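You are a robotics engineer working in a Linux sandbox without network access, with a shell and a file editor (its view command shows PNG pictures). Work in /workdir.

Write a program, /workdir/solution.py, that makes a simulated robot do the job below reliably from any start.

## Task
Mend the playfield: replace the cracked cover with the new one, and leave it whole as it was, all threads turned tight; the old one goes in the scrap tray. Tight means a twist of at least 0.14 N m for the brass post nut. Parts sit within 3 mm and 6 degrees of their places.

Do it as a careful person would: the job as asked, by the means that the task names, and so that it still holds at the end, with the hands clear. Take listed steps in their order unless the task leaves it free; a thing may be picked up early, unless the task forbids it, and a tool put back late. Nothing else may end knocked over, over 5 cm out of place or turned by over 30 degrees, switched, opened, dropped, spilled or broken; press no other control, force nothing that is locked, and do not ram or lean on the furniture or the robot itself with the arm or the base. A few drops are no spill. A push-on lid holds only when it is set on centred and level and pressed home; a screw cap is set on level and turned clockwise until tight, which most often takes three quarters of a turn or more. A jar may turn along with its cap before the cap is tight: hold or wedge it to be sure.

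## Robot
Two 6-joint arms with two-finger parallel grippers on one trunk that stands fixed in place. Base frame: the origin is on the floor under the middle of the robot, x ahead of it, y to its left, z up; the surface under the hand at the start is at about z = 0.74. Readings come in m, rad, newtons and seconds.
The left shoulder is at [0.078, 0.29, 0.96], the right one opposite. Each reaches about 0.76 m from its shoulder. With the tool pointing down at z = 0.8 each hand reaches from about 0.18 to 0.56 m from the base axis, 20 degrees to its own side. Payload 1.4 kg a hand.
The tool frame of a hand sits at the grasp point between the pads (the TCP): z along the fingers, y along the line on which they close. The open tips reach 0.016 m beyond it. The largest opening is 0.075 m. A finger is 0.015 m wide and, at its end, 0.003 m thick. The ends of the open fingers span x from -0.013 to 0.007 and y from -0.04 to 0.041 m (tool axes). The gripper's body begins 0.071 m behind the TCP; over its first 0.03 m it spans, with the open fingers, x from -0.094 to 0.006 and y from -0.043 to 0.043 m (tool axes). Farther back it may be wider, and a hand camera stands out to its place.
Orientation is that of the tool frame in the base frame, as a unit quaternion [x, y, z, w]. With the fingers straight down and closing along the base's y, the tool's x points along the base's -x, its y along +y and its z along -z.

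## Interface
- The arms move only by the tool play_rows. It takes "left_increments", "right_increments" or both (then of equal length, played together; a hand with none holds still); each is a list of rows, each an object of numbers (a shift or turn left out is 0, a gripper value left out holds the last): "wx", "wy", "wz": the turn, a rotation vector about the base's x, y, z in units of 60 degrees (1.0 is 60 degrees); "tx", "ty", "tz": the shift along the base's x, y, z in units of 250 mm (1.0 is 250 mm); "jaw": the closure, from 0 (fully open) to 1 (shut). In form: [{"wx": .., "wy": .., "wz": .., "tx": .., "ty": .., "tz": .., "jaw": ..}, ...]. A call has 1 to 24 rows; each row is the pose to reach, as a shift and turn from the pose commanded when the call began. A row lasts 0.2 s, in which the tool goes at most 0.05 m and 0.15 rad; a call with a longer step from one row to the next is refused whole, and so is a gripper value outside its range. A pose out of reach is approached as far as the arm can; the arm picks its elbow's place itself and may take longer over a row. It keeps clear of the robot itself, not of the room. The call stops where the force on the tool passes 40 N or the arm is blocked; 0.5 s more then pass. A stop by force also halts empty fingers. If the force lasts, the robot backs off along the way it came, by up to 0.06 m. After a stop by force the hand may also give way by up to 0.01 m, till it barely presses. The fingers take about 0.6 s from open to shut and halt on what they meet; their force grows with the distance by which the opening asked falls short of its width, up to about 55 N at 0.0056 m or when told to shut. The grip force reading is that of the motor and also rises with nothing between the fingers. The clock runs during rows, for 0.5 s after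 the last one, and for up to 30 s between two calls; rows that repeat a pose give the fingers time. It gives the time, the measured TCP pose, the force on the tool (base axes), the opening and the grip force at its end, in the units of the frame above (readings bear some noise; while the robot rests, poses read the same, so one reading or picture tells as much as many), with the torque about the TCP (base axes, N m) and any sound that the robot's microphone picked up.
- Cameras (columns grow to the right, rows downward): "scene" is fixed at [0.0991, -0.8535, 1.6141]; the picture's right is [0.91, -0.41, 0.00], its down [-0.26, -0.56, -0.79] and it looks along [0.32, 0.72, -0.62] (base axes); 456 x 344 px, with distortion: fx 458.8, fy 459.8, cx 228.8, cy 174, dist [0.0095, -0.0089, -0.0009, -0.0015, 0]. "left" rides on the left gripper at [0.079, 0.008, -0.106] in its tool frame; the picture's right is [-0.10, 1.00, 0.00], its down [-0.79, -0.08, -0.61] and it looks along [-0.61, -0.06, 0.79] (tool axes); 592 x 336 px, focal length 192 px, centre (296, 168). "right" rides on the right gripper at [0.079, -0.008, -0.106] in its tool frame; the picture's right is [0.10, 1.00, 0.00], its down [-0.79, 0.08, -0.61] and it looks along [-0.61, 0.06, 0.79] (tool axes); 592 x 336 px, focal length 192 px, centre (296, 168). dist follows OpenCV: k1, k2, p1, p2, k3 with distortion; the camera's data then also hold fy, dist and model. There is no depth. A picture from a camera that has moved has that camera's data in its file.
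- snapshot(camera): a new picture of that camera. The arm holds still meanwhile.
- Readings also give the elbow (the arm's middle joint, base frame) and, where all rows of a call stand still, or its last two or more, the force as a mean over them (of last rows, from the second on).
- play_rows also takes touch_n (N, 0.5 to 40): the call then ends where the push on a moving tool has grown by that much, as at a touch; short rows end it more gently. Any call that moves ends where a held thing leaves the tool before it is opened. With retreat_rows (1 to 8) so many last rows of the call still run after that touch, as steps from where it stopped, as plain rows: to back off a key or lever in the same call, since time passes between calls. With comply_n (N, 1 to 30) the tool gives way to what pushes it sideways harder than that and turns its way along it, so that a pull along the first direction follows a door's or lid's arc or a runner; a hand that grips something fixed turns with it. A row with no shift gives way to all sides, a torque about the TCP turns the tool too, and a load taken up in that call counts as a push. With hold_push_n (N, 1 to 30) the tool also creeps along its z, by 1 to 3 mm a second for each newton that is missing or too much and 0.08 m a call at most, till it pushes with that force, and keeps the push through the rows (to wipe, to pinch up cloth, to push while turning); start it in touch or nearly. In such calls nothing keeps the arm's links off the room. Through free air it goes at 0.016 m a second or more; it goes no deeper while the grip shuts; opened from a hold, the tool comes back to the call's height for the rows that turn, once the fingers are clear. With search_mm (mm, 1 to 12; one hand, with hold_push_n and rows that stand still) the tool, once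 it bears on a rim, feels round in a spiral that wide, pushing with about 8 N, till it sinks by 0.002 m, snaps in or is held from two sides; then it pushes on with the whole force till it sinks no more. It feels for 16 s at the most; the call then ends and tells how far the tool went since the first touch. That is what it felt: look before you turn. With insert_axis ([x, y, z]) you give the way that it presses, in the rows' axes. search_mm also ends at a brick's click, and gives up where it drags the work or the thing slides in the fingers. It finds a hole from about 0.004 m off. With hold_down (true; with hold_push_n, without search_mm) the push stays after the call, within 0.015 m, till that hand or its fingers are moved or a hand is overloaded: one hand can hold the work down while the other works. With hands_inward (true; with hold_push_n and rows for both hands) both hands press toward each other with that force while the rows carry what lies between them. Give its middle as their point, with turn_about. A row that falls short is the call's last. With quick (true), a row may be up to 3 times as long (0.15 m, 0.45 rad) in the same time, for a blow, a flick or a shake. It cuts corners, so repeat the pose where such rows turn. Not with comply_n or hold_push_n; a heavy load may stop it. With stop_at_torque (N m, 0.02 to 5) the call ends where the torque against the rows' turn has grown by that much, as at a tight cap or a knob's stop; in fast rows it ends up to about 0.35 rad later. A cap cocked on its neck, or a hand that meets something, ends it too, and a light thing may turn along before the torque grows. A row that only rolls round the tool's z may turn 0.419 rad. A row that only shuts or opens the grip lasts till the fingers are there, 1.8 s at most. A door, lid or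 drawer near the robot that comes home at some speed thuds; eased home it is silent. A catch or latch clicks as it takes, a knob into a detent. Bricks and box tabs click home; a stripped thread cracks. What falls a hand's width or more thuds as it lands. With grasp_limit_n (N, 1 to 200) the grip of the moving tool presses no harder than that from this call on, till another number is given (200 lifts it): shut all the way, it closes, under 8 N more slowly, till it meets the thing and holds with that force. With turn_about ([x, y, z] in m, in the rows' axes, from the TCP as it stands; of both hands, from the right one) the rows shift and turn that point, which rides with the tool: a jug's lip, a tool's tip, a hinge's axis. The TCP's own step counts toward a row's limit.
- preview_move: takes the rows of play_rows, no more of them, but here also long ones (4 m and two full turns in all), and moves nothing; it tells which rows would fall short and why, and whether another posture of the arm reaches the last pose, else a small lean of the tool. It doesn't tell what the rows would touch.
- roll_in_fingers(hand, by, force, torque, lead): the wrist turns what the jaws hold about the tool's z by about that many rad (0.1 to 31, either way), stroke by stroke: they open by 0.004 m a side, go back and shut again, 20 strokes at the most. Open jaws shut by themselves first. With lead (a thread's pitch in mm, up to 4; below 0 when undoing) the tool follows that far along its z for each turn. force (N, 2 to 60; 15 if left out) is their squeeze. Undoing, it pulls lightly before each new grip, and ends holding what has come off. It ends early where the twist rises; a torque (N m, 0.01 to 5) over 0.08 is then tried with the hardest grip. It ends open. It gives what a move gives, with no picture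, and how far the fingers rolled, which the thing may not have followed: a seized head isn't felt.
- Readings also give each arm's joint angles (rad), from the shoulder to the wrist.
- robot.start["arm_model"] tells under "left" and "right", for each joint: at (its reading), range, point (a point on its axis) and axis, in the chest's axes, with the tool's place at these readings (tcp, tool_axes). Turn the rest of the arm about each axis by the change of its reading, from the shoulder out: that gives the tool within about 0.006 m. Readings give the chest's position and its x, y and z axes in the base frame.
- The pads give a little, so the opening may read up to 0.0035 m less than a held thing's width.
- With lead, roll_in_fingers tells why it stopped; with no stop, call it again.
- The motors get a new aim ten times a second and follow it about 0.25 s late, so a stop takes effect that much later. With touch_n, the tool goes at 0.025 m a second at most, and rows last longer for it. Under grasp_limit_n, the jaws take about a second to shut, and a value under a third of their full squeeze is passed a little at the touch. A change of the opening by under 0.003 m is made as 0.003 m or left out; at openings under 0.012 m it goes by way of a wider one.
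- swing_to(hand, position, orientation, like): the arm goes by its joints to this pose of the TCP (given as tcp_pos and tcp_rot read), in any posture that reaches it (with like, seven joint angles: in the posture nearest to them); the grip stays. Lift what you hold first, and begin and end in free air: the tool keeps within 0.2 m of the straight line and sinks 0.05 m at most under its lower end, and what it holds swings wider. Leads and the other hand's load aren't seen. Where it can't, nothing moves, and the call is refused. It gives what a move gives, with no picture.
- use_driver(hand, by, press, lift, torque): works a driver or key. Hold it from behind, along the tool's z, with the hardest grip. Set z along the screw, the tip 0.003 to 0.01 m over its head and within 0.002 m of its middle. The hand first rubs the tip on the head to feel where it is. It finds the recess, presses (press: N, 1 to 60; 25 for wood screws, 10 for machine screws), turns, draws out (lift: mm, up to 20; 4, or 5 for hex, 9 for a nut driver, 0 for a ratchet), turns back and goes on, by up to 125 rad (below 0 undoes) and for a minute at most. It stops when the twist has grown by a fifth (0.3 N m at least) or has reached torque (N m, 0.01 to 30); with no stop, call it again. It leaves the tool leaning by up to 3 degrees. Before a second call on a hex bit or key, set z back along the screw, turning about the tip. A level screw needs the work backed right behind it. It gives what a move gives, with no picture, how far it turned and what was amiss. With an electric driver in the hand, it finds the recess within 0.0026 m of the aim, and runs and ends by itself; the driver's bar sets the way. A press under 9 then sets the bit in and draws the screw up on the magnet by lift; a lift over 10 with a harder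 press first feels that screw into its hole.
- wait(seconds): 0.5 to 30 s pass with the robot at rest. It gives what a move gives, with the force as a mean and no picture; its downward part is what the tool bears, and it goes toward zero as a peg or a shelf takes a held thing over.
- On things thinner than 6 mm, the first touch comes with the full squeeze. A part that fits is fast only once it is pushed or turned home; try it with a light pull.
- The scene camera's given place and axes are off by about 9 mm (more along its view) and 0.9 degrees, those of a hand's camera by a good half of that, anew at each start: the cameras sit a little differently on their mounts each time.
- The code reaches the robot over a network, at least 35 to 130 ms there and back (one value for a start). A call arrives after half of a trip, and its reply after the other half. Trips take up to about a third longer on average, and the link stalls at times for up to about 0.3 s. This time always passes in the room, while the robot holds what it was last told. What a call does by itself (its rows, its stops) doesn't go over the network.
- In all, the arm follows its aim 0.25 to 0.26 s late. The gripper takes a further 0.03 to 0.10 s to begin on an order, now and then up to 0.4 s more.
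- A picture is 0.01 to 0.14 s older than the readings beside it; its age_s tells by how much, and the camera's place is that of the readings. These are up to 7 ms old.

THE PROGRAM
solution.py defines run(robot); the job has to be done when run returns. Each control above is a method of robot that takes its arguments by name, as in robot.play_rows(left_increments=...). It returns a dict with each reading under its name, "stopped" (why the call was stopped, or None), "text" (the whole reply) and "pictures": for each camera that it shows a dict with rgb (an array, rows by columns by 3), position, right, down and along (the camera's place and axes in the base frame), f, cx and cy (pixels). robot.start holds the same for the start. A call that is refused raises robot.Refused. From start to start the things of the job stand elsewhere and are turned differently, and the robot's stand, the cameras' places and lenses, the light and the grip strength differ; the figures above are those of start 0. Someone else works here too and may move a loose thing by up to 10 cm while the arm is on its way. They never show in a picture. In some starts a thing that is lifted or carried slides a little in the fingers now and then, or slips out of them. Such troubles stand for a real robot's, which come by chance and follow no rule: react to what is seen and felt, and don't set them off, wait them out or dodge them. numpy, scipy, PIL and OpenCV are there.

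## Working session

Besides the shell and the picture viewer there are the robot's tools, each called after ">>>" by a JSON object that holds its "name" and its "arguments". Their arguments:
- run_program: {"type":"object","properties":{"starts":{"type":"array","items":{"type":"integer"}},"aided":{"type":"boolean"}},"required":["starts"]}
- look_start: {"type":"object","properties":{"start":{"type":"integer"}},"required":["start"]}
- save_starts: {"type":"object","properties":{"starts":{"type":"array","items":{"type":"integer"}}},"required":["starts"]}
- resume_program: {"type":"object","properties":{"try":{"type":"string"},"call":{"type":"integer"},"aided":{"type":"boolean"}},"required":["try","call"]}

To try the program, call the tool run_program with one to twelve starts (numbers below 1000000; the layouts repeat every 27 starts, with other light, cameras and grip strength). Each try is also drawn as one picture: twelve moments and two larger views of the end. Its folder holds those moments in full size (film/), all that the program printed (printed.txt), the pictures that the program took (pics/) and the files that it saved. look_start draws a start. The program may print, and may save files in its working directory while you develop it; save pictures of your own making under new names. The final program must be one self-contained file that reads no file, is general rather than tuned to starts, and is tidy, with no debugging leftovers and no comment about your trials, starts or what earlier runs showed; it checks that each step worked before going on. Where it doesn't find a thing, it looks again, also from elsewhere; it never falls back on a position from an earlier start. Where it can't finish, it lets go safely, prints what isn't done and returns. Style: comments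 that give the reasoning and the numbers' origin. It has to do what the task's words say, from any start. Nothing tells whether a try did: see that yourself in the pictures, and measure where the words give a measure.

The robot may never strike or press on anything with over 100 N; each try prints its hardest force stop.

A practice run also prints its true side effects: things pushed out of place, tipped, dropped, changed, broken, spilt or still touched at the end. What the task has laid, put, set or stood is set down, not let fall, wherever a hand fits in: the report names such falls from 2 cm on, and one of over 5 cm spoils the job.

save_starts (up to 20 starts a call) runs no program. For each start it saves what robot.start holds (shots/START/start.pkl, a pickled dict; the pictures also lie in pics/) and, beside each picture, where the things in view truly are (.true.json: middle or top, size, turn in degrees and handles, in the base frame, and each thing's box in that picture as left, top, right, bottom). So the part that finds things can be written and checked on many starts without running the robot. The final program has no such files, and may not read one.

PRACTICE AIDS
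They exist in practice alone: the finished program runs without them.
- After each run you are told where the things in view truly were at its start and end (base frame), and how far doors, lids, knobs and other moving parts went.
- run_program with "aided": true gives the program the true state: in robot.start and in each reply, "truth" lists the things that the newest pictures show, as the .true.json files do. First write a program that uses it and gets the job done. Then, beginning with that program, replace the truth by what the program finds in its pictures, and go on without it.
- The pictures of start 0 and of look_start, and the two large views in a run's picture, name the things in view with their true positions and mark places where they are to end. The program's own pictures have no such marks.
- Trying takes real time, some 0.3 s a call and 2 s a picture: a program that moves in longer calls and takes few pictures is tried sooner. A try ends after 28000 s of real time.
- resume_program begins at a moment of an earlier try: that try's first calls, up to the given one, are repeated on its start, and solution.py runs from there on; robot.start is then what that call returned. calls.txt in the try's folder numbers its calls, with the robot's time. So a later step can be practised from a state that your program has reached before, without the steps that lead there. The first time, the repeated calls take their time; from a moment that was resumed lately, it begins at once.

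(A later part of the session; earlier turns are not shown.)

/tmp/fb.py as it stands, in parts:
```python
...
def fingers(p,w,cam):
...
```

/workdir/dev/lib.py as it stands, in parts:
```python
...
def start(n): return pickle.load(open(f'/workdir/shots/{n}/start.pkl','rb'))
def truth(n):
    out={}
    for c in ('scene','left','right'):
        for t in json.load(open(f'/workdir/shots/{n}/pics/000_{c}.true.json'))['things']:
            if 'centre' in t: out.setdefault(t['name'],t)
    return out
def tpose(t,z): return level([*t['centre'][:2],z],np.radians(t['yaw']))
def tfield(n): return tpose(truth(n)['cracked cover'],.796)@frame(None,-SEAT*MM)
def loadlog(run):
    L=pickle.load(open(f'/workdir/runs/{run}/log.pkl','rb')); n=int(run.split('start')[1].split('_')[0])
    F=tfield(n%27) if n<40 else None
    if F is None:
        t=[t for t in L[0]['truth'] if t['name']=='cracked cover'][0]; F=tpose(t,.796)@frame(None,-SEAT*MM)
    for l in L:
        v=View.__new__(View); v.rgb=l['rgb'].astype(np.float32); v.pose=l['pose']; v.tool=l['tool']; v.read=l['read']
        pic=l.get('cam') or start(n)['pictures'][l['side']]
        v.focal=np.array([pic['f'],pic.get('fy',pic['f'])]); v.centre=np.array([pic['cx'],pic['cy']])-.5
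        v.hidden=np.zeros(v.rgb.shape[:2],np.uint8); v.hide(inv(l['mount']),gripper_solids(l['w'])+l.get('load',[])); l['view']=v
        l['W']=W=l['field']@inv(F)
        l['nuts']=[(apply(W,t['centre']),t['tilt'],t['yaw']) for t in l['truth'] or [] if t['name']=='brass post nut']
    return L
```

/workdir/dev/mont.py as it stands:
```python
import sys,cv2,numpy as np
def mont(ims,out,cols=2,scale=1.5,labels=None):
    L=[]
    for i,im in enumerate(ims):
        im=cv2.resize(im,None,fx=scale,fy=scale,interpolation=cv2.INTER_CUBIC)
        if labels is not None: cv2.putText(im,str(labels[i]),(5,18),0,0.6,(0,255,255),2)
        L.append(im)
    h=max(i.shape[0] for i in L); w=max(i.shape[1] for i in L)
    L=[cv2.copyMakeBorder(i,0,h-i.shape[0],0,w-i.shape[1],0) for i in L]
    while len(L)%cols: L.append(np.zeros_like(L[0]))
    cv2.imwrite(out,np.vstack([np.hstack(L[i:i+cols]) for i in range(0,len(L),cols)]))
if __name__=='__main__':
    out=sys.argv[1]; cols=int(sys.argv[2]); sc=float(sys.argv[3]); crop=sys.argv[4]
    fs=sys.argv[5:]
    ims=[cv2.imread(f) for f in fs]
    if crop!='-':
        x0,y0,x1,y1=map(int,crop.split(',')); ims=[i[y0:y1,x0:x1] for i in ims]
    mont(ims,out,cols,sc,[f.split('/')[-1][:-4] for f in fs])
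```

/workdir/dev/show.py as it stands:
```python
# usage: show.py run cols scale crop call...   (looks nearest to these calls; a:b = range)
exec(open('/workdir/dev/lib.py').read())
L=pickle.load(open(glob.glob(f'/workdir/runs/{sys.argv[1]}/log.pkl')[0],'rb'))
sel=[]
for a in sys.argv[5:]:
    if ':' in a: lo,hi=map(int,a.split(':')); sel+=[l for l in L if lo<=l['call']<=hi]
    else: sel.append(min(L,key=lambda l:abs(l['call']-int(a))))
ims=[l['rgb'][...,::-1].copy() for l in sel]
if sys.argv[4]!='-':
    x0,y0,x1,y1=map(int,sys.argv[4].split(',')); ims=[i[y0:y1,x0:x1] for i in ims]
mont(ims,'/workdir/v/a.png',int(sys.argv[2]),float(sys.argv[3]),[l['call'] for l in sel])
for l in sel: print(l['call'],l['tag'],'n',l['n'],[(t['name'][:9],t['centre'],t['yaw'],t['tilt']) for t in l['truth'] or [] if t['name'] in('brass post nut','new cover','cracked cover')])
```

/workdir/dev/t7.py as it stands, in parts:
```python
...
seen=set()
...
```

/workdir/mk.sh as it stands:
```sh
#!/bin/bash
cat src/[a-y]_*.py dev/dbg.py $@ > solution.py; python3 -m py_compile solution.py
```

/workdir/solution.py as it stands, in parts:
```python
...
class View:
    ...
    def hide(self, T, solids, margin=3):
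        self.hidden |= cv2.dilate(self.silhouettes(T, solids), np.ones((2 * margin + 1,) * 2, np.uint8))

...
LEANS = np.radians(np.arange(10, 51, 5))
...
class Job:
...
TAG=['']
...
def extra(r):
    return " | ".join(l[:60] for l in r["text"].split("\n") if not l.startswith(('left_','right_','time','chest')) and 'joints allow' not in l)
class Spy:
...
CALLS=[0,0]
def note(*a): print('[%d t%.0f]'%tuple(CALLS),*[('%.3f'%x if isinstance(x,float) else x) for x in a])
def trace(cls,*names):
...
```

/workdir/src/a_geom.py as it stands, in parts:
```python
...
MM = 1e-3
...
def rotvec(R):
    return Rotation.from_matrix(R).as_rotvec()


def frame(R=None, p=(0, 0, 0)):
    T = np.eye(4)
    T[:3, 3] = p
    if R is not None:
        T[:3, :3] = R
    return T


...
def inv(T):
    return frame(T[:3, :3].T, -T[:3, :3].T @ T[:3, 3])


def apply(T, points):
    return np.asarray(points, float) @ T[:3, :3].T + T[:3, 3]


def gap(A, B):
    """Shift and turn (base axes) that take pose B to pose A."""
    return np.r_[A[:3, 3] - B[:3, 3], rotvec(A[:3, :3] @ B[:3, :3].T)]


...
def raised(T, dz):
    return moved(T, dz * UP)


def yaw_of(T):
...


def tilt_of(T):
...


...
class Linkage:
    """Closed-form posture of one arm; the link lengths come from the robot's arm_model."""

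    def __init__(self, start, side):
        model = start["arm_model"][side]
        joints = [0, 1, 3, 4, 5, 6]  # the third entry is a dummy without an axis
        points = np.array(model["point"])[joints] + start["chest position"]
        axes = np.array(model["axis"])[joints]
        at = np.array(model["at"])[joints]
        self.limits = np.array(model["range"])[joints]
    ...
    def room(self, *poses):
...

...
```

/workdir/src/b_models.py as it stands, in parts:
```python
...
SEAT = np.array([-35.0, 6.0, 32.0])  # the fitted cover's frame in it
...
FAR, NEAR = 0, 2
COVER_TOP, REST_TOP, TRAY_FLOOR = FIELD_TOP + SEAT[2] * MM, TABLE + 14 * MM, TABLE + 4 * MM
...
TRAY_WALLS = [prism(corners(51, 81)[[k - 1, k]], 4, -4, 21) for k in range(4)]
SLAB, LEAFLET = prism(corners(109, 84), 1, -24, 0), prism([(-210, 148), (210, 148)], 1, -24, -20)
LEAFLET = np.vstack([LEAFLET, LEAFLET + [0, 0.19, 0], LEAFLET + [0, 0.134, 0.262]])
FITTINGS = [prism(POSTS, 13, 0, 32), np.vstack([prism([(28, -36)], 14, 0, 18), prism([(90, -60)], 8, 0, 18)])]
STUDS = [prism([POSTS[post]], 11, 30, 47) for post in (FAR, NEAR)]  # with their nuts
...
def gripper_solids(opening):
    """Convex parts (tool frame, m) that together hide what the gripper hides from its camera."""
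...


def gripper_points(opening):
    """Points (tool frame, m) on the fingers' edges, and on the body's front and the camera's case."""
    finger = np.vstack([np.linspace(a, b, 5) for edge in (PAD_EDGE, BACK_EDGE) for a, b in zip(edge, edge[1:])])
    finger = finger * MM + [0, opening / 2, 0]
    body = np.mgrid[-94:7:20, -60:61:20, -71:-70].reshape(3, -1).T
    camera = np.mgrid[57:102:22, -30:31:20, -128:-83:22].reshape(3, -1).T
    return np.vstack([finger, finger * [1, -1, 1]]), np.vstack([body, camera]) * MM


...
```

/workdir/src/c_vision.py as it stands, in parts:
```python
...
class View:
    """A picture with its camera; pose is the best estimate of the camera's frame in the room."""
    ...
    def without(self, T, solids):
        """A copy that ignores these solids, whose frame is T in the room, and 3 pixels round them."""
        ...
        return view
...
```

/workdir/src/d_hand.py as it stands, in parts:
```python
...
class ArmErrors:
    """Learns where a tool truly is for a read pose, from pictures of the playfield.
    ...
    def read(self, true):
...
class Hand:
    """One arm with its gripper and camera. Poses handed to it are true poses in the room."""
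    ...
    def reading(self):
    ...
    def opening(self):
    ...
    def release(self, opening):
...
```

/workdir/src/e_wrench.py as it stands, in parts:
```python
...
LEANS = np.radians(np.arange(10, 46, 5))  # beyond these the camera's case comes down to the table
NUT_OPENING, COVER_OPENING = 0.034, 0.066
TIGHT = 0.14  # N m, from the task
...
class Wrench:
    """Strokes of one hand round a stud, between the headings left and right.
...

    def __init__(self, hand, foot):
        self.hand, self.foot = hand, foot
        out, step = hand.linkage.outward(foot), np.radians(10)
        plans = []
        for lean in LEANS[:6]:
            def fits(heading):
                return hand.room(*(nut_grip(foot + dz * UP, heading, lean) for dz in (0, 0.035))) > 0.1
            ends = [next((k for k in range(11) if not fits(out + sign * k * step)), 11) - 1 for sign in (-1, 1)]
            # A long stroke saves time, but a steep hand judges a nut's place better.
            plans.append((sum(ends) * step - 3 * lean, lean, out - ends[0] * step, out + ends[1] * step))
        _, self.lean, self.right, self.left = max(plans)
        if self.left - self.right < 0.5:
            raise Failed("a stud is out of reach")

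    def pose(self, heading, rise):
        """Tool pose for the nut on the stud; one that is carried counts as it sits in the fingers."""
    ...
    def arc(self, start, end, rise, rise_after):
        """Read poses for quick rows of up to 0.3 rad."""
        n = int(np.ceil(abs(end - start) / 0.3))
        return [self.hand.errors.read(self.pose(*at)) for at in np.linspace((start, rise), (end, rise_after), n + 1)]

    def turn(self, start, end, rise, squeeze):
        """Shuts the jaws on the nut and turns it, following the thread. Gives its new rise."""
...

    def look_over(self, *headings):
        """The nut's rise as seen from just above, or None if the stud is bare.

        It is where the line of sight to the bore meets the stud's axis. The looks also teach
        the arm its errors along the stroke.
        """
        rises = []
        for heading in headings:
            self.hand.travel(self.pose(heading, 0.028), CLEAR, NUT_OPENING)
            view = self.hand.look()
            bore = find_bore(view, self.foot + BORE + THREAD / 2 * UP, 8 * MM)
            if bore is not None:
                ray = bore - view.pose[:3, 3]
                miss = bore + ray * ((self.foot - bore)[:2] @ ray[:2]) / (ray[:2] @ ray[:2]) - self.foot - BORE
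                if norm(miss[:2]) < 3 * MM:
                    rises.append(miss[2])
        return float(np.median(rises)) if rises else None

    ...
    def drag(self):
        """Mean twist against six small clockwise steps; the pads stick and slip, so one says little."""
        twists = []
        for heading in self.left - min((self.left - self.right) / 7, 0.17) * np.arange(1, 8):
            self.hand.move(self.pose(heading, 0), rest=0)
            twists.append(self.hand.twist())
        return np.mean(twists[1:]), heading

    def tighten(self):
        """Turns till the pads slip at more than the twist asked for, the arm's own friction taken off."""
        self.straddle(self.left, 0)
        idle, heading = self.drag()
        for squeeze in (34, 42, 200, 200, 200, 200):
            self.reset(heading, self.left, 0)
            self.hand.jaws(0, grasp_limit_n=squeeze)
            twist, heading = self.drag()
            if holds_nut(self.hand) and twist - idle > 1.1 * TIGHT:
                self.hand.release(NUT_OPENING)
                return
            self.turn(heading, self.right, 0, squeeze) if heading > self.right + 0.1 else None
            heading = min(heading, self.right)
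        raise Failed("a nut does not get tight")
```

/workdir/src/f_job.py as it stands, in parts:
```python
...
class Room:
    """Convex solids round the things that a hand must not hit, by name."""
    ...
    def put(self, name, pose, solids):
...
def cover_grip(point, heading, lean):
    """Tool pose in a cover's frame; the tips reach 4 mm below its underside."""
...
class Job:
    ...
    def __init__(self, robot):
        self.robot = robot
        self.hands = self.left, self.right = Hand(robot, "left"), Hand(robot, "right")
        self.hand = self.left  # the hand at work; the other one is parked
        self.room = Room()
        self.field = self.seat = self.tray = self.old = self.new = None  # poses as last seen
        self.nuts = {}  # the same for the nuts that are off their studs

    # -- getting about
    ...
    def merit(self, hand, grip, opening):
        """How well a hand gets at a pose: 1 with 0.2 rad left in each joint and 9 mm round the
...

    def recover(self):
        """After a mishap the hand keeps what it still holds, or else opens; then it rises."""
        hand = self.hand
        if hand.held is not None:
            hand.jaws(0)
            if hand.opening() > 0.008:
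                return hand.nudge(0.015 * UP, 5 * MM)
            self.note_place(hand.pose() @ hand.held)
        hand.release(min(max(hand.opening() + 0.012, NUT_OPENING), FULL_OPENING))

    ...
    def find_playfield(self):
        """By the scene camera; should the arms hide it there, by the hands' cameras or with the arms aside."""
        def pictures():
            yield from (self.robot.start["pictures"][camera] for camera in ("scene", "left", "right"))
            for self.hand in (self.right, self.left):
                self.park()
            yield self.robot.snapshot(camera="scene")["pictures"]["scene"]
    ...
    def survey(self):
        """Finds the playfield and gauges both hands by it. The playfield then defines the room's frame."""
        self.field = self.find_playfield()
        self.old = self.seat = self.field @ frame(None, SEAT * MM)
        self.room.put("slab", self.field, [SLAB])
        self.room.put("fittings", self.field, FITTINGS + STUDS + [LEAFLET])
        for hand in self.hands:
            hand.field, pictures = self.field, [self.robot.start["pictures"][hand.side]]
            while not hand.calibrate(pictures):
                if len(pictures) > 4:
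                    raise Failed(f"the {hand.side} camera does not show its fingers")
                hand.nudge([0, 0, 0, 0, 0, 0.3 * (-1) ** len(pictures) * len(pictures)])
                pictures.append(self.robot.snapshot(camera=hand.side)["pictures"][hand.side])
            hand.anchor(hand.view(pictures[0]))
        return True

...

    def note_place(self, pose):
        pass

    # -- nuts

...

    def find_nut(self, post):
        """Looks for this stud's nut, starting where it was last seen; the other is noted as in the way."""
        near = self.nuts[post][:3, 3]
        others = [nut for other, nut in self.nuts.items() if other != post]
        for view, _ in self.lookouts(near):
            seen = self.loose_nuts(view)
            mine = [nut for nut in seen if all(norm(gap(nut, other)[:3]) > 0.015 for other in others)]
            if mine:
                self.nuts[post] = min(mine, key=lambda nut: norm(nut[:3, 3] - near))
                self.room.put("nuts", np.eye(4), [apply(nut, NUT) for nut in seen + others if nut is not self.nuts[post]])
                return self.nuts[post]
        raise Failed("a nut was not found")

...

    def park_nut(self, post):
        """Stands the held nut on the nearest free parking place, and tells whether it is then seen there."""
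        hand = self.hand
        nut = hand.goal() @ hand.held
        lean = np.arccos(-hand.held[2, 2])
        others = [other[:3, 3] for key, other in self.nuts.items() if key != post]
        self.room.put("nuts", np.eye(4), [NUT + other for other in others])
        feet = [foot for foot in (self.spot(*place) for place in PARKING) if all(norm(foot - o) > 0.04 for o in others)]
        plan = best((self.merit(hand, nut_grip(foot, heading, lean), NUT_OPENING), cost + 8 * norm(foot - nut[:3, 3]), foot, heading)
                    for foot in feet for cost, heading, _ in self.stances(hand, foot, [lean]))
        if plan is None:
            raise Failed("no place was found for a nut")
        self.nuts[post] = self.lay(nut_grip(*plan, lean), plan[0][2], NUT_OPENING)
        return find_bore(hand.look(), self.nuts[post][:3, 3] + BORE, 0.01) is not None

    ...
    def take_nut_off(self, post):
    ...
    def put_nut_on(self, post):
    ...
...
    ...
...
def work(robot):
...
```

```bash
        """Picks a cover up in a grip with which the hand can also lay it at one of these poses."""
        def options():
            for hand, (point, heading), lean in itertools.product(self.hands, COVER_GRIPS, LEANS):
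                grip = cover_grip(point, heading, lean)
                merit = self.merit(hand, cover @ grip, COVER_OPENING)
                if merit > 0:
                    merit = min(merit, max(self.merit(hand, place @ grip, COVER_OPENING) for place in places))
                yield merit, lean + 0.1 * (hand is not self.hand), hand, grip

        def follow(view):
            nonlocal cover
            found = refit(view, outline, cover)
            if found is None or norm(gap(found, cover)[:3]) > 0.012:
                raise Failed("a cover is not where it was")
            cover = found
            return cover @ grip
        plan = best(options())
        if plan is None:
            raise Failed("a cover cannot be reached")
        hand, grip = plan
        self.use(hand).travel(raised(cover @ grip, 0.04), CLEAR, COVER_OPENING)
        hand.approach(follow, (0.014, 0), 2.5 * MM)
        hand.jaws(0, grasp_limit_n=20)
        if not 0.03 < hand.opening() < 0.058:
            raise Failed("the fingers missed a cover")
        hand.held, hand.shape = inv(grip), COVER
        hand.nudge(0.018 * UP, 4 * MM)
        self.see_held(outline, hand.look())

    def see_held(self, outline, view):
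        """Notes how the cover now sits in the fingers."""
        cover = refit(view, outline, view.tool @ self.hand.held, (5 * MM, 0.15))
        if cover is not None:
            self.hand.held = inv(view.tool) @ cover
        return cover is not None

    def beds(self):
        """The old cover's poses in the tray, 3 mm off its middle so that the fingers have room to open."""
        return [self.tray @ level([0, 0, COVER_THICK], yaw) @ frame(None, [3 * MM, 0, 0]) for yaw in (0, np.pi)]

    def scrap_old_cover(self):
        if self.hand.held is None:
            self.find_tray(self.tray[:3, 3])
            kinds = [(SCRAPPED_COVER, TRAY_FLOOR)] + [(OLD_COVER, z) for z in (TABLE, FIELD_TOP, COVER_TOP - COVER_THICK)]
            self.old = self.find_cover(kinds, self.old[:3, 3] - COVER_THICK * UP)
            if np.all(np.abs(apply(inv(self.tray) @ self.old, COVER)) < [0.06, 0.09, 0.014]):
                return True
            self.take_cover(OLD_COVER, self.old, self.beds())
        hand = self.hand
        for above in (True, False):  # the tray is judged best from right above it, and may have been moved
            plan = best((self.merit(hand, bed @ inv(hand.held), COVER_OPENING), 0, bed @ inv(hand.held)) for bed in self.beds())
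            if plan is None:
                raise Failed("the scrap tray cannot be reached")
            if above:
                hand.carry(raised(plan[0], 0.05))
                view = hand.look()
                self.see_held(OLD_COVER, view)
                if not self.see_tray(view):
                    raise Failed("the scrap tray is not where it was")
        self.old = self.lay(plan[0], TRAY_FLOOR, COVER_OPENING)
        return False

    def seated(self, cover):
        """Well within the 3 mm and 6 degrees that the task allows."""
        error = gap(cover, self.seat)
        return norm(error[:2]) < 2.5 * MM and abs(error[2]) < 2.2 * MM and norm(error[3:]) < np.radians(2.5)

    def fit_new_cover(self):
        if self.hand.held is None:
            self.find_new_cover(self.new[:3, 3] - COVER_THICK * UP)
            if self.seated(self.new):
                return True
            self.room.put("cover", self.new, [])
            self.take_cover(NEW_COVER, self.new, [self.seat])
        hand, above = self.hand, STUD_HEIGHT + COVER_THICK + 4 * MM

        def over_studs(view):
            if not self.see_held(NEW_COVER, view):
                raise Failed("the new cover does not show in the fingers")
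            return raised(self.seat, above) @ inv(hand.held)
        hand.carry(raised(self.seat, above + 3 * MM) @ inv(hand.held))
        hand.approach(over_studs, (), 0.9 * MM)
        hand.nudge(-(above + 1.5 * MM) * UP, 3 * MM, rest=1)
        view = hand.look(learn=False)
        over_studs(view)
        self.new = view.tool @ hand.held
        if self.new[2, 3] > COVER_TOP + 5 * MM:
            raise Failed("the new cover does not go over the studs")
        hand.release(COVER_OPENING)
        return False

    # -- the whole

    def achieve(self, step, *arguments):
        """Runs a step till it tells that it is done."""
        for _ in range(10):
            try:
                if step(*arguments):
                    return True
            except Failed as trouble:
                print("Trying again:", trouble)
                self.recover()
        return False


def work(robot):
    job = Job(robot)
    steps = [("find the playfield", job.survey), ("find the tray and the new cover", job.find_parts),
             ("take off the near nut", job.take_nut_off, NEAR), ("take off the far nut", job.take_nut_off, FAR),
             ("scrap the old cover", job.scrap_old_cover), ("fit the new cover", job.fit_new_cover),
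             ("tighten the far nut", job.put_nut_on, FAR), ("tighten the near nut", job.put_nut_on, NEAR)]
    for k, (_, *step) in enumerate(steps):
        if not job.achieve(*step):
            print("Not done:", ", ".join(name for name, *_ in steps[k:]))
            break
    job.park()
E
cat > dev/t7.py <<'E'
exec(open('/workdir/dev/lib.py').read())
import time
class R: pass
seen=set()
for n in range(27):
    r=R(); r.start=start(n); j=Job(r); t=truth(n)
    j.field=F=tfield(n); j.seat=F@frame(None,SEAT*MM); j.room.put("slab",F,[SLAB]); j.room.put("fittings",F,FITTINGS+STUDS+[LEAFLET])
    j.tray=tpose(t['scrap tray'],TRAY_FLOOR); j.room.put('tray',j.tray,TRAY_WALLS); new=tpose(t['new cover'],REST_TOP+.003); j.room.put('rest',new,RAILS)
    def plan(cover,places):
        o=[]
        for hand,(k,(point,heading)),lean in itertools.product(j.hands,enumerate(COVER_GRIPS),LEANS):
            g=cover_grip(point,heading,lean); m=j.merit(hand,cover@g,COVER_OPENING)
            if m>0: m=min(m,max(j.merit(hand,p@g,COVER_OPENING) for p in places))
            o.append((m,lean,hand.side[0],k,round(np.degrees(lean)),round(float(m),2)))
        return best(o)
    t0=time.time(); s=[n,'new',plan(new,[j.seat])]
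    key=tuple(F[:2,3].round(2))
    if key not in seen:
        seen.add(key); s+=[j.seat[:2,3]*1e3,'old',plan(j.seat,j.beds())]
        for post in (NEAR,FAR):
            w=j.wrench(post); o=[]
            for k,pl in enumerate(PARKING):
                foot=j.spot(*pl)
                for c,h,l in j.stances(j.left,foot,[w.lean]):
                    m=j.merit(j.left,nut_grip(foot,h,l),NUT_OPENING); o.append((m,c+8*norm(foot-w.foot),k,round(np.degrees(h)),round(float(m),2)))
            s+=[np.degrees([w.lean,w.left-w.right]),best(o)]
    print(*s,'%.1fs'%(time.time()-t0))
E
python3 dev/t7.py
```

```text
0 new ('l', 0, 10, 0.75) [494.  56.] old ('r', 2, 20, 0.61) [ 10. 200.] (1, -32, 1.0) [ 20. 120.] (0, -6, 0.93) 0.6s
1 new ('l', 0, 10, 0.75) [459.  91.] old ('r', 2, 20, 0.61) [ 10. 200.] (1, -30, 1.0) [ 10. 200.] (0, -3, 0.84) 0.7s
2 new ('l', 0, 10, 0.75) 0.1s
3 new ('l', 0, 10, 0.75) [494. 197.] old ('l', 0, 35, 0.45) [ 10. 200.] (1, -13, 1.0) [ 10. 200.] (0, -4, 0.81) 0.6s
4 new ('l', 0, 10, 0.75) 0.1s
5 new ('l', 0, 10, 0.75) 0.1s
6 new ('l', 0, 10, 0.75) [459.  20.] old ('r', 2, 10, 0.71) [ 10. 200.] (1, -24, 1.0) [ 15. 140.] (0, -72, 1.0) 0.6s
7 new ('l', 0, 10, 0.75) [459. 162.] old ('l', 0, 35, 0.45) [ 10. 200.] (1, -20, 1.0) [ 10. 200.] (0, 6, 0.71) 0.6s
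8 new ('l', 0, 10, 0.75) 0.1s
9 new ('l', 0, 10, 0.75) 0.1s
10 new ('l', 0, 10, 0.75) [529. 162.] old None [ 10. 200.] (1, -17, 1.0) [ 30. 140.] (0, -8, 1.0) 0.6s
11 new ('l', 0, 10, 0.75) 0.1s
12 new ('l', 0, 10, 0.75) 0.1s
13 new ('l', 0, 20, 0.83) [494. -15.] old ('r', 2, 10, 0.71) [ 20. 140.] (1, -40, 1.0) [ 30. 100.] (0, -28, 1.0) 0.5s
14 new ('l', 0, 10, 0.75) 0.1s
15 new ('l', 0, 10, 0.75) 0.1s
16 new ('l', 0, 20, 0.83) 0.1s
17 new ('l', 0, 10, 0.75) 0.1s
18 new ('l', 0, 10, 0.75) 0.1s
19 new ('l', 0, 10, 0.75) 0.1s
20 new ('l', 0, 10, 0.75) 0.1s
21 new ('l', 0, 10, 0.75) 0.1s
22 new ('l', 0, 10, 0.75) 0.1s
23 new ('l', 0, 10, 0.75) 0.1s
24 new ('l', 0, 10, 0.75) [423. 197.] old ('l', 2, 10, 0.71) [ 10. 200.] (1, -16, 1.0) [ 10. 200.] (0, -5, 0.78) 0.7s
25 new ('l', 0, 10, 0.75) 0.1s
26 new ('l', 0, 10, 0.75) 0.1s
```

```bash
cd /workdir && cat > dev/t8.py <<'E'
exec(open('/workdir/dev/lib.py').read())
class R: pass
np.set_printoptions(precision=2)
for n in (10,3,7):
    r=R(); r.start=start(n); j=Job(r); t=truth(n)
    j.field=F=tfield(n); j.seat=F@frame(None,SEAT*MM); j.room.put("slab",F,[SLAB]); j.room.put("fittings",F,FITTINGS+STUDS+[LEAFLET])
    j.tray=tpose(t['scrap tray'],TRAY_FLOOR); j.room.put('tray',j.tray,TRAY_WALLS)
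    for hand in j.hands:
        for k in (0,2):
            G=[cover_grip(*COVER_GRIPS[k],l) for l in LEANS]
            print(n,hand.side,k,'seat',np.array([hand.room(j.seat@g,raised(j.seat@g,.035)) for g in G]),'tray',np.array([max(hand.room(b@g,raised(b@g,.035)) for b in j.beds()) for g in G]),np.array([max(j.merit(hand,b@g,COVER_OPENING) for b in j.beds()) for g in G])[-4:])
print(j.left.linkage.limits)
E
python3 dev/t8.py
```

```text
10 left 0 seat [0.48 0.62 0.75 0.88 1.01 1.12 1.08 1.01] tray [-1.08 -0.97 -0.87 -0.77 -0.67 -0.59 -0.5  -0.42] [-4.83 -4.24 -3.67 -3.14]
10 left 2 seat [0.53 0.64 0.75 0.86 0.96 1.07 1.   0.92] tray [-0.99 -0.91 -0.83 -0.76 -0.69 -0.63 -0.57 -0.52] [-4.95 -4.53 -4.14 -3.78]
10 right 0 seat [-1.48 -1.29 -1.1  -0.92 -0.74 -0.58 -0.42 -0.06] tray [-0.5  -0.33  0.24  0.5   0.69  0.85  0.99  1.11] [0.49 0.45 0.45 0.33]
10 right 2 seat [-1.32 -1.13 -0.94 -0.75 -0.58 -0.41  0.01  0.33] tray [-0.36  0.17  0.45  0.66  0.83  0.98  1.11  1.22] [ 0.41  0.35  0.18 -0.02]
3 left 0 seat [0.64 0.76 0.88 1.   1.12 1.1  1.01 0.93] tray [-0.64 -0.54 -0.44 -0.35 -0.04  0.19  0.33  0.45] [-0.59  0.45  0.45  0.33]
3 left 2 seat [0.67 0.77 0.87 0.97 1.08 1.08 1.01 0.94] tray [-0.56 -0.48 -0.41 -0.34 -0.11  0.09  0.21  0.3 ] [-1.06  0.28  0.18 -0.02]
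3 right 0 seat [-1.5  -1.31 -1.13 -0.96 -0.79 -0.62 -0.47 -0.33] tray [-0.38  0.12  0.42  0.63  0.8   0.95  1.08  1.2 ] [0.49 0.45 0.45 0.33]
3 right 2 seat [-1.35 -1.16 -0.97 -0.79 -0.62 -0.46 -0.3   0.24] tray [0.04 0.38 0.6  0.78 0.94 1.07 1.19 1.2 ] [ 0.41  0.35  0.18 -0.02]
7 left 0 seat [0.69 0.8  0.9  1.01 1.1  1.02 0.95 0.88] tray [-0.6  -0.51 -0.43 -0.35 -0.1   0.12  0.26  0.36] [-1.02  0.45  0.45  0.33]
7 left 2 seat [0.71 0.8  0.88 0.97 1.05 1.02 0.96 0.88] tray [-0.53 -0.47 -0.41 -0.36 -0.31 -0.06  0.07  0.15] [-2.42 -0.71  0.11 -0.02]
7 right 0 seat [-1.04 -0.87 -0.71 -0.54 -0.39  0.04  0.34  0.54] tray [0.46 0.67 0.83 0.98 1.12 1.24 1.15 1.05] [0.49 0.45 0.45 0.33]
7 right 2 seat [-0.9  -0.73 -0.56 -0.4   0.05  0.36  0.57  0.73] tray [0.63 0.81 0.96 1.1  1.23 1.15 1.05 0.96] [ 0.41  0.35  0.18 -0.02]
[[-2.58  3.02]
 [-1.54  2.06]
 [ 0.03  3.05]
 [-1.54  1.54]
 [ 0.03  3.11]
 [-2.06  2.06]]
```

```bash
cd /workdir && python3 - <<'E'
p='src/f_job.py'; s=open(p).read()
def rep(a,b,n=1):
    global s
    assert s.count(a)>=1,a
    s=s.replace(a,b)
rep('''        self.field = self.seat = self.tray = self.old = self.new = None  # poses as last seen
        self.nuts = {}  # the same for the nuts that are off their studs
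''','''        self.field = self.seat = None
        self.seen = {}  # last known poses: "tray", the "old" and "new" cover, and the loose nuts by their studs
''')
rep("    def recover(self):","    def recover(self, thing):")
rep("self.note_place(hand.pose() @ hand.held)","self.seen[thing] = hand.pose() @ hand.held")
rep('''    def note_place(self, pose):
        pass

''','')
rep("        others = [nut for other, nut in self.nuts.items() if other != post]\n","        others = self.other_nuts(post)\n")
rep("        others = [other[:3, 3] for key, other in self.nuts.items() if key != post]\n","        others = [other[:3, 3] for other in self.other_nuts(post)]\n")
rep('''    def find_nut(self, post):''','''    def other_nuts(self, post):
        return [self.seen[other] for other in (FAR, NEAR) if other != post and other in self.seen]

    def find_nut(self, post):''')
rep("self.nuts","self.seen")
rep("self.old",'self.seen["old"]'); rep("self.new",'self.seen["new"]'); rep("self.tray",'self.seen["tray"]')
rep('''3 mm off its middle so that the fingers have room to open."""''','''6 mm off its middle, which centres the fingers."""''')
rep("frame(None, [3 * MM, 0, 0])","frame(None, [6 * MM, 0, 0])")
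rep("self.merit(hand, place @ grip, COVER_OPENING)","self.merit(hand, place @ grip, LET_GO)")
rep("self.merit(hand, bed @ inv(hand.held), COVER_OPENING)","self.merit(hand, bed @ inv(hand.held), LET_GO)")
rep("TRAY_FLOOR, COVER_OPENING)","TRAY_FLOOR, LET_GO)")
rep("hand.release(COVER_OPENING)","hand.release(LET_GO)")
rep('''    def achieve(self, step, *arguments):
        """Runs a step till it tells that it is done."""
        for _ in range(10):
            try:
                if step(*arguments):
                    return True
            except Failed as trouble:
                print("Trying again:", trouble)
                self.recover()
''','''    def achieve(self, step, thing=None):
        """Runs a step, which handles this thing, till it tells that it is done."""
        for _ in range(10):
            try:
                if step():
                    return True
            except Failed as trouble:
                print("Trying again:", trouble)
                self.recover(thing)
''')
rep('''             ("take off the near nut", job.take_nut_off, NEAR), ("take off the far nut", job.take_nut_off, FAR),
             ("scrap the old cover", job.scrap_old_cover), ("fit the new cover", job.fit_new_cover),
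             ("tighten the far nut", job.put_nut_on, FAR), ("tighten the near nut", job.put_nut_on, NEAR)]
''','''             ("take off the near nut", lambda: job.take_nut_off(NEAR), NEAR),
             ("take off the far nut", lambda: job.take_nut_off(FAR), FAR),
             ("scrap the old cover", job.scrap_old_cover, "old"), ("fit the new cover", job.fit_new_cover, "new"),
             ("put on the far nut", lambda: job.put_nut_on(FAR), FAR),
             ("put on the near nut", lambda: job.put_nut_on(NEAR), NEAR)]
''')
open(p,'w').write(s)
p='src/e_wrench.py'; s=open(p).read()
rep("NUT_OPENING, COVER_OPENING = 0.034, 0.066","NUT_OPENING, COVER_OPENING, LET_GO = 0.034, 0.066, 0.059  # a nut is 20 mm wide, a cover 44 to 49 in the grip")
rep('''            self.turn(heading, self.right, 0, squeeze) if heading > self.right + 0.1 else None
            heading = min(heading, self.right)
''','''            self.turn(heading, self.right, 0, squeeze)
            heading = self.right
''')
rep("n = int(np.ceil(abs(end - start) / 0.3))","n = int(abs(end - start) / 0.3) + 1")
rep("min((self.left - self.right) / 7, 0.17)","min((self.left - self.right) / 8, 0.17)")
open(p,'w').write(s)
E
sed -i 's/j.tray=tpose(t\[.scrap tray.\],TRAY_FLOOR)/j.tray=j.seen["tray"]=tpose(t["scrap tray"],TRAY_FLOOR)/; s/j.merit(hand,p@g,COVER_OPENING)/j.merit(hand,p@g,LET_GO)/' dev/t7.py && python3 dev/t7.py | grep old | cut -c1-70
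cat > dev/dbg.py <<'E'


import pickle, time, traceback
np.set_printoptions(precision=1, suppress=True, linewidth=170)
LOG=[]; TAG=['']; CALLS=[0,0]; TRACE=[]; JOB=[None]
def fmt(x):
    if isinstance(x,(float,np.floating)): return '%.3f'%x
    return str(x)
def note(*a): TRACE.append('[%d t%.0f] '%tuple(CALLS)+' '.join(map(fmt,a)))
_print=print
def print(*a,**k): note('**',*a); _print('[%d]'%CALLS[0],*[str(x)[:110] for x in a],**k)
_look=Hand.look
def _l(self,learn=True):
    v=_look(self,learn)
    LOG.append(dict(side=self.side,t=self.reply['time'],rgb=cv2.imencode('.png',v.rgb.astype(np.uint8))[1],pose=v.pose,tool=v.tool,read=v.read,mount=self.mount,field=self.field,w=self.opening(),truth=getattr(self.robot,'truth',None),held=self.held,shape=self.shape,cam=dict(f=v.focal[0],fy=v.focal[1],cx=v.centre[0]+.5,cy=v.centre[1]+.5),call=CALLS[0],n=v.fix.count if v.fix else 0,tag=TAG[0],seen=dict(JOB[0].seen)))
    if not v.fix: note('  (no anchor)')
    return v
Hand.look=_l
def dump():
    pickle.dump(LOG,open('log.pkl','wb')); open('trace.txt','w').write('\n'.join(TRACE)+'\n'); pickle.dump(STATES,open('states.pkl','wb'))
class Spy:
    def __init__(s,r): s._r=r; s.start=r.start; s.Refused=r.Refused; s.truth=r.start.get('truth')
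    def __getattr__(s,n):
        f=getattr(s._r,n)
        def g(**k):
            r=f(**k); CALLS[0]+=1; CALLS[1]=r.get('time',CALLS[1])
            if r.get('stopped') or 'out of reach' in r['text'] or 'sound' in r['text']: note('!!',n,[l[:120] for l in r['text'].split('\n') if not l.startswith(('left_','right_','time','chest')) and 'joints allow' not in l])
            if r.get('truth'): s.truth=r['truth']
            return r
        return g
def infield(T): return (apply(inv(JOB[0].field),T[:3,3] if np.ndim(T)==2 else T)/MM).round(0)
def show(r):
    if isinstance(r,np.ndarray) and r.shape==(4,4): return '%s tilt %.0f'%(infield(r),np.degrees(tilt_of(r)))
    if isinstance(r,float): return '%.1fmm'%(r*1e3)
    return r if isinstance(r,(bool,np.bool_,type(None))) else ''
def trace(cls,*names,enter=False):
    for n in names:
        def mk(f,n):
            def g(self,*a,**k):
                if enter: TAG[0]=n; note('>>',n,*[x for x in a if isinstance(x,(int,str))])
                r=f(self,*a,**k)
                if not enter: note('  ',n,show(r))
                return r
            return g
        setattr(cls,n,mk(getattr(cls,n),n))
def after(cls,n,fn):
    f=getattr(cls,n)
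    def g(self,*a,**k):
        r=f(self,*a,**k); fn(self,r,*a); return r
    setattr(cls,n,g)
trace(Job,'survey','find_parts','take_nut_off','scrap_old_cover','fit_new_cover','put_nut_on',enter=True)
trace(Job,'find_nut','park_nut','find_cover','lay')
trace(Wrench,'look_over','catches')
after(Job,'__init__',lambda s,r,*a: JOB.__setitem__(0,s))
after(Wrench,'__init__',lambda s,r,*a: note('   wrench',np.degrees([s.lean,s.right,s.left])))
after(Wrench,'drag',lambda s,r,*a: note('   drag',r[0],'w',s.hand.opening()))
after(Hand,'calibrate',lambda s,r,*a: note('   calibrate',r,gap(s.mount,s.given_mount)[:3]/MM))
after(Job,'take_nut',lambda s,r,*a: note('   take_nut',s.hand.side,np.degrees(a[2:]),'held',s.hand.held[:3,3]/MM,'w',s.hand.opening()))
after(Job,'take_cover',lambda s,r,*a: note('   take_cover',s.hand.side,'lean %.0f'%np.degrees(np.arccos(-s.hand.pose()[2,2])),'held',s.hand.held[:3,3]/MM,'w',s.hand.opening()))
after(Job,'see_tray',lambda s,r,*a: note('   tray',r and (infield(s.seen['tray']),round(np.degrees(yaw_of(inv(s.field)@s.seen['tray'])))%180)))
after(Job,'see_held',lambda s,r,*a: note('   held',r,s.hand.held[:3,3]/MM,np.degrees(rotvec(s.hand.held[:3,:3]))))
_ap=Hand.approach
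def _a(s,find,h,tol):
    E=[]
    def f(v):
        T=find(v); E.append(gap(T,v.tool)[:3]/MM); return T
    try: return _ap(s,f,h,tol)
    finally: note('   approach',*E)
Hand.approach=_a
_cu=Wrench.comes_up
PULLS=[]
def _c(s):
    z=s.hand.reading()[2,3]; r=_cu(s); PULLS.append(round((s.hand.reading()[2,3]-z)*1e3,1))
    if r or TAG[0]=='put_nut_on': note('   pulls',len(PULLS),PULLS[-4:],max(PULLS[:-1],default=0)); PULLS.clear()
    return r
Wrench.comes_up=_c
STATES={}
def pack(job):
    hs=[({k:v for k,v in h.__dict__.items() if k not in ('robot','linkage','errors')},dict(h.linkage.__dict__),{k:v for k,v in h.errors.__dict__.items() if k!='linkage'}) for h in job.hands]
    for h in hs: h[0]['reply']={k:v for k,v in h[0]['reply'].items() if k not in('pictures','truth','arm_model')}
    return pickle.dumps(dict(hands=hs,hand=job.hands.index(job.hand),rest={k:v for k,v in job.__dict__.items() if k not in('robot','hands','left','right','hand','room')},hulls={k:[h.points for h in v] for k,v in job.room.hulls.items()},call=CALLS[0]))
def unpack(blob,robot):
    S=pickle.loads(blob); job=Job.__new__(Job); job.robot=robot; hs=[]
    for a,b,c in S['hands']:
        h=Hand.__new__(Hand); h.__dict__.update(a); h.robot=robot; h.linkage=Linkage.__new__(Linkage); h.linkage.__dict__.update(b)
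        h.errors=ArmErrors(h.linkage); h.errors.__dict__.update(c); hs.append(h)
    job.hands=job.left,job.right=tuple(hs); job.hand=hs[S['hand']]; job.__dict__.update(S['rest']); job.room=Room()
    for k,v in S['hulls'].items(): job.room.put(k,np.eye(4),v)
    JOB[0]=job; CALLS[0]=S['call']; return job
_ach=Job.achieve
def _ac(s,step,thing=None):
    def st():
        STATES[CALLS[0]]=pack(s); return step()
    return _ach(s,st,thing)
Job.achieve=_ac
E
cat > dev/main.py <<'E'
def run(robot):
    try: work(Spy(robot))
    except Exception: _print(traceback.format_exc()[-600:])
    dump()
E
python3 - <<'E'
p='/workdir/dev/lib.py'; s=open(p).read()
s=s.replace("        v=View.__new__(View); v.rgb","        if l['rgb'].ndim<3: l['rgb']=cv2.imdecode(l['rgb'],1)\n        v=View.__new__(View); v.rgb")
s=s.replace("v.hide(inv(l['mount']),gripper_solids(l['w'])+l.get('load',[])); l['view']=v","l['view']=v.without(v.tool,gripper_solids(l['w']))")
s=s.replace("F=tfield(n%27) if n<40 else None","F=tfield(n%27)")
open(p,'w').write(s)
p='/workdir/dev/show.py'; s=open(p).read()
s=s.replace("ims=[l['rgb'][...,::-1].copy() for l in sel]","ims=[(cv2.imdecode(l['rgb'],1) if l['rgb'].ndim<3 else l['rgb'])[...,::-1].copy() for l in sel]")
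s=s[:s.index("for l in sel: print")]
open(p,'w').write(s)
E
python3 -c "
exec(open('/workdir/dev/lib.py').read())
print([np.abs(tfield(n)-tfield(n+27)).max().round(4) for n in range(13)])"
./mk.sh dev/main.py
```

```text
0 new ('l', 0, 10, 0.57) [494.  56.] old ('r', 0, 25, 0.89) [ 10. 200.
1 new ('l', 0, 10, 0.57) [459.  91.] old ('r', 0, 25, 0.89) [ 10. 200.
3 new ('l', 0, 10, 0.57) [494. 197.] old ('l', 0, 35, 0.63) [ 10. 200.
6 new ('l', 0, 10, 0.57) [459.  20.] old ('r', 0, 15, 1.0) [ 10. 200.]
7 new ('l', 0, 10, 0.57) [459. 162.] old ('l', 0, 40, 0.54) [ 10. 200.
10 new ('l', 0, 10, 0.57) [529. 162.] old ('r', 2, 45, 0.03) [ 10. 200
13 new ('l', 0, 20, 0.59) [494. -15.] old ('r', 0, 15, 1.0) [ 20. 140.
24 new ('l', 0, 10, 0.57) [423. 197.] old ('l', 0, 15, 1.0) [ 10. 200.
[np.float64(0.0), np.float64(0.0), np.float64(0.0), np.float64(0.0), np.float64(0.0), np.float64(0.0), np.float64(0.0), np.float64(0.0), np.float64(0.0), np.float64(0.0), np.float64(0.0), np.float64(0.0), np.float64(0.0)]
```

```bash
cd /workdir && python3 - <<'E'
import cv2,glob,numpy as np
fs=sorted(glob.glob('runs/013_start10/film/*.png'))
ims=[cv2.imread(f) for f in fs]; print(ims[0].shape,[f.split('/')[-1] for f in fs])
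import sys; sys.path.insert(0,'dev')
from mont import mont
mont([ims[k][60:300,60:400] for k in (4,8,9,10)],'v/a.png',2,1.8)
E
```

```text
(400, 640, 3) ['00_0s.png', '01_27s.png', '02_46s.png', '03_70s.png', '04_89s.png', '05_117s.png', '06_140s.png', '07_174s.png', '08_210s.png', '09_263s.png', '10_311s.png', '11_370s.png']
```

View /workdir/v/a.png

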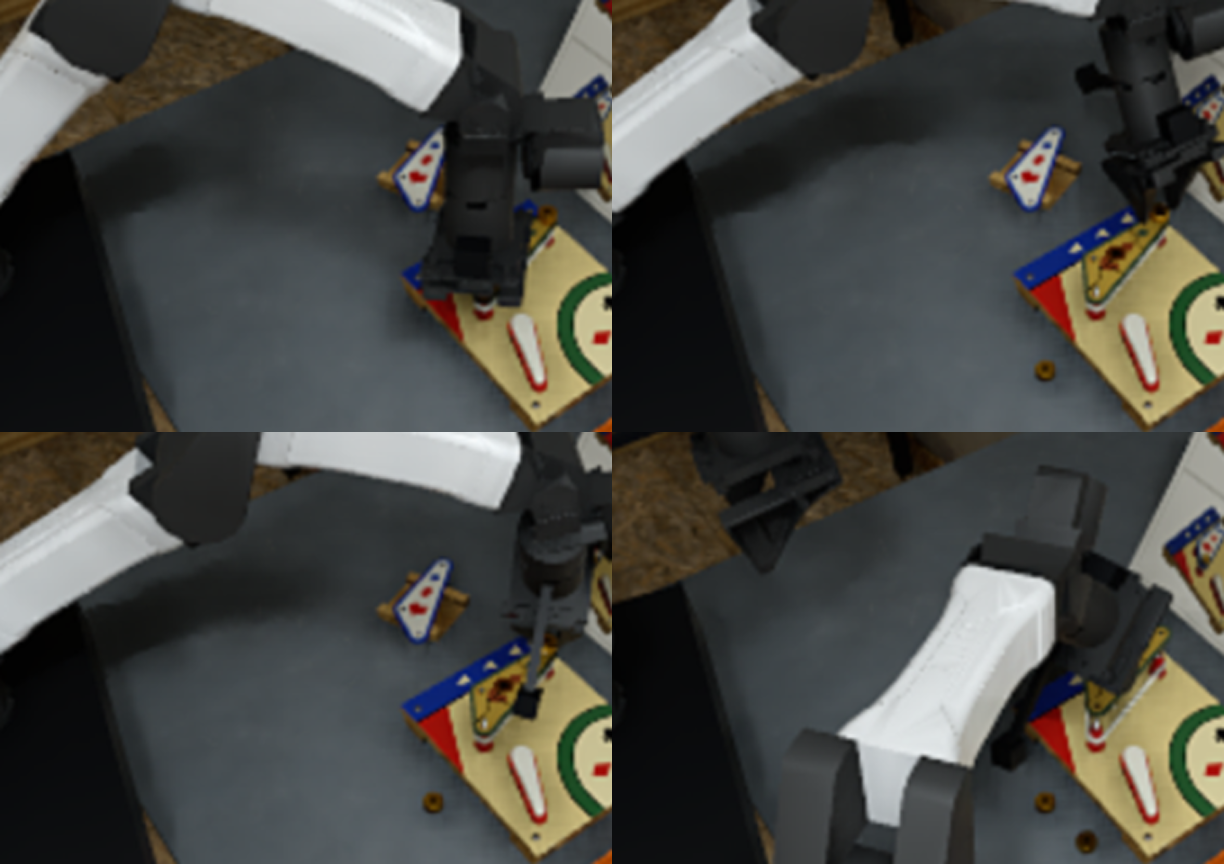

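```bash
cd /workdir && sed -i 's/np.mgrid\[57:102:22, -30:31:20, -128:-83:22\]/np.mgrid[65:94:14, -22:23:22, -120:-91:14]/' src/b_models.py && python3 dev/t7.py | grep old | cut -c1-62 && ./mk.sh dev/main.py
```

```text
0 new ('l', 0, 10, 0.57) [494.  56.] old ('r', 0, 25, 0.89) [ 
1 new ('l', 0, 10, 0.57) [459.  91.] old ('r', 0, 25, 0.89) [ 
3 new ('l', 0, 10, 0.57) [494. 197.] old ('l', 0, 35, 0.63) [ 
6 new ('l', 0, 10, 0.57) [459.  20.] old ('r', 0, 15, 1.0) [ 1
7 new ('l', 0, 10, 0.57) [459. 162.] old ('l', 0, 40, 0.54) [ 
10 new ('l', 0, 10, 0.57) [529. 162.] old ('r', 2, 45, 0.03) [
13 new ('l', 0, 20, 0.59) [494. -15.] old ('r', 0, 15, 1.0) [ 
24 new ('l', 0, 10, 0.57) [423. 197.] old ('l', 0, 15, 1.0) [ 
```

>>> {"name": "run_program", "arguments": {"starts": [0,10,7], "aided": true}}

```text
start 0: the program ran to its end; ended at 704 s after 323 calls; force stops 0; side effects: none; picture: runs/014_start0/film.png
truly, at the start (base frame, m): new cover middle [0.388, 0.198, 0.755], turned -79.0 degrees; brass post nut middle [0.543, 0.084, 0.803], turned -78.0 degrees; brass post nut middle [0.445, 0.027, 0.803], turned -78.0 degrees; cracked cover middle [0.494, 0.056, 0.794], turned -78.0 degrees; scrap top [0.535, -0.176, 0.744], turned -78.0 degrees; cover rest middle [0.38, 0.202, 0.747], turned -79.0 degrees; scrap tray middle [0.535, -0.176, 0.752], turned -78.0 degrees
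truly, at the end (base frame, m): new cover middle [0.493, 0.056, 0.794], turned -78.0 degrees; brass post nut middle [0.543, 0.084, 0.803], turned -46.0 degrees; brass post nut middle [0.445, 0.027, 0.803], turned -133.0 degrees; cracked cover middle [0.539, -0.172, 0.745], turned -76.0 degrees; scrap top [0.54, -0.17, 0.744], turned -78.0 degrees; cover rest middle [0.38, 0.202, 0.747], turned -79.0 degrees; long shooter spring middle [0.573, -0.434, 0.784], turned -78.0 degrees; scrap tray middle [0.54, -0.17, 0.752], turned -78.0 degrees; short barrel spring middle [0.583, -0.482, 0.759], turned -78.0 degrees; spring peg block middle [0.583, -0.482, 0.75], turned -78.0 degrees

start 10: the program ran to its end; ended at 833 s after 393 calls; force stops 0; side effects: none; picture: runs/014_start10/film.png
truly, at the start (base frame, m): new cover middle [0.518, 0.351, 0.755], turned -56.0 degrees; brass post nut middle [0.579, 0.19, 0.803], turned -78.0 degrees; brass post nut middle [0.48, 0.133, 0.803], turned -78.0 degrees; cracked cover middle [0.529, 0.162, 0.794], turned -78.0 degrees; scrap top [0.571, -0.07, 0.744], turned -78.0 degrees; cover rest middle [0.509, 0.353, 0.747], turned -56.0 degrees; scrap tray middle [0.571, -0.07, 0.752], turned -78.0 degrees
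truly, at the end (base frame, m): new cover middle [0.53, 0.162, 0.794], turned -78.0 degrees; brass post nut middle [0.579, 0.19, 0.803], turned -60.0 degrees; brass post nut middle [0.48, 0.133, 0.803], turned -39.0 degrees; cracked cover middle [0.576, -0.062, 0.745], turned -72.0 degrees; scrap top [0.57, -0.067, 0.744], turned -78.0 degrees; cover rest middle [0.509, 0.353, 0.747], turned -56.0 degrees; long shooter spring middle [0.608, -0.327, 0.784], turned -78.0 degrees; short barrel spring middle [0.618, -0.376, 0.759], turned -78.0 degrees; spring peg block middle [0.618, -0.376, 0.75], turned -78.0 degrees; brass shooter collar middle [0.628, -0.425, 0.755], turned -78.0 degrees
[282] Trying again: the fingers lost the nut on its stud
[323] Trying again: the left arm stopped: stopped in row 3 (left hand): the held thing left the tool; the commanded pose is now th

start 7: the program ran to its end; ended at 821 s after 411 calls; force stops 0; side effects: none; picture: runs/014_start7/film.png
truly, at the start (base frame, m): new cover middle [0.328, 0.283, 0.755], turned -71.0 degrees; brass post nut middle [0.508, 0.19, 0.803], turned -78.0 degrees; brass post nut middle [0.409, 0.133, 0.803], turned -78.0 degrees; cracked cover middle [0.459, 0.162, 0.794], turned -78.0 degrees; scrap top [0.5, -0.07, 0.744], turned -78.0 degrees; cover rest middle [0.32, 0.287, 0.747], turned -71.0 degrees; scrap tray middle [0.5, -0.07, 0.752], turned -78.0 degrees; playfield leaflet middle [0.698, 0.175, 0.873], turned -78.0 degrees; long shooter spring middle [0.538, -0.327, 0.784], turned -78.0 degrees
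truly, at the end (base frame, m): new cover middle [0.458, 0.161, 0.794], turned -79.0 degrees; brass post nut middle [0.508, 0.19, 0.803], turned -60.0 degrees; brass post nut middle [0.393, 0.109, 0.772], turned -81.0 degrees; cracked cover middle [0.472, -0.076, 0.745], turned -77.0 degrees; scrap top [0.482, -0.067, 0.744], turned -78.0 degrees; cover rest middle [0.32, 0.287, 0.747], turned -71.0 degrees; long shooter spring middle [0.538, -0.327, 0.784], turned -78.0 degrees; short barrel spring middle [0.548, -0.376, 0.759], turned -78.0 degrees; spring peg block middle [0.548, -0.376, 0.75], turned -78.0 degrees; brass shooter collar middle [0.558, -0.425, 0.755], turned -78.0 degrees; scrap tray middle [0.482, -0.067, 0.752], turned -78.0 degrees; shooter rod middle [0.586, -0.563, 0.841], turned -78.0 degrees
[114] Trying again: the left arm stopped: stopped in row 5 (left hand): the held thing left the tool; the commanded pose is now th
[273] Trying again: the left arm stopped: stopped in row 4 (left hand): the held thing left the tool; the commanded pose is now th
[306] Trying again: the fingers lost the nut on its stud
[324] Trying again: a nut is not where it was
[336] Trying again: a nut is not where it was
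[348] Trying again: a nut is not where it was
[360] Trying again: a nut is not where it was
[372] Trying again: a nut is not where it was
[384] Trying again: a nut is not where it was
[396] Trying again: a nut is not where it was
[408] Trying again: a nut is not where it was
[410] Not done: put on the near nut
```

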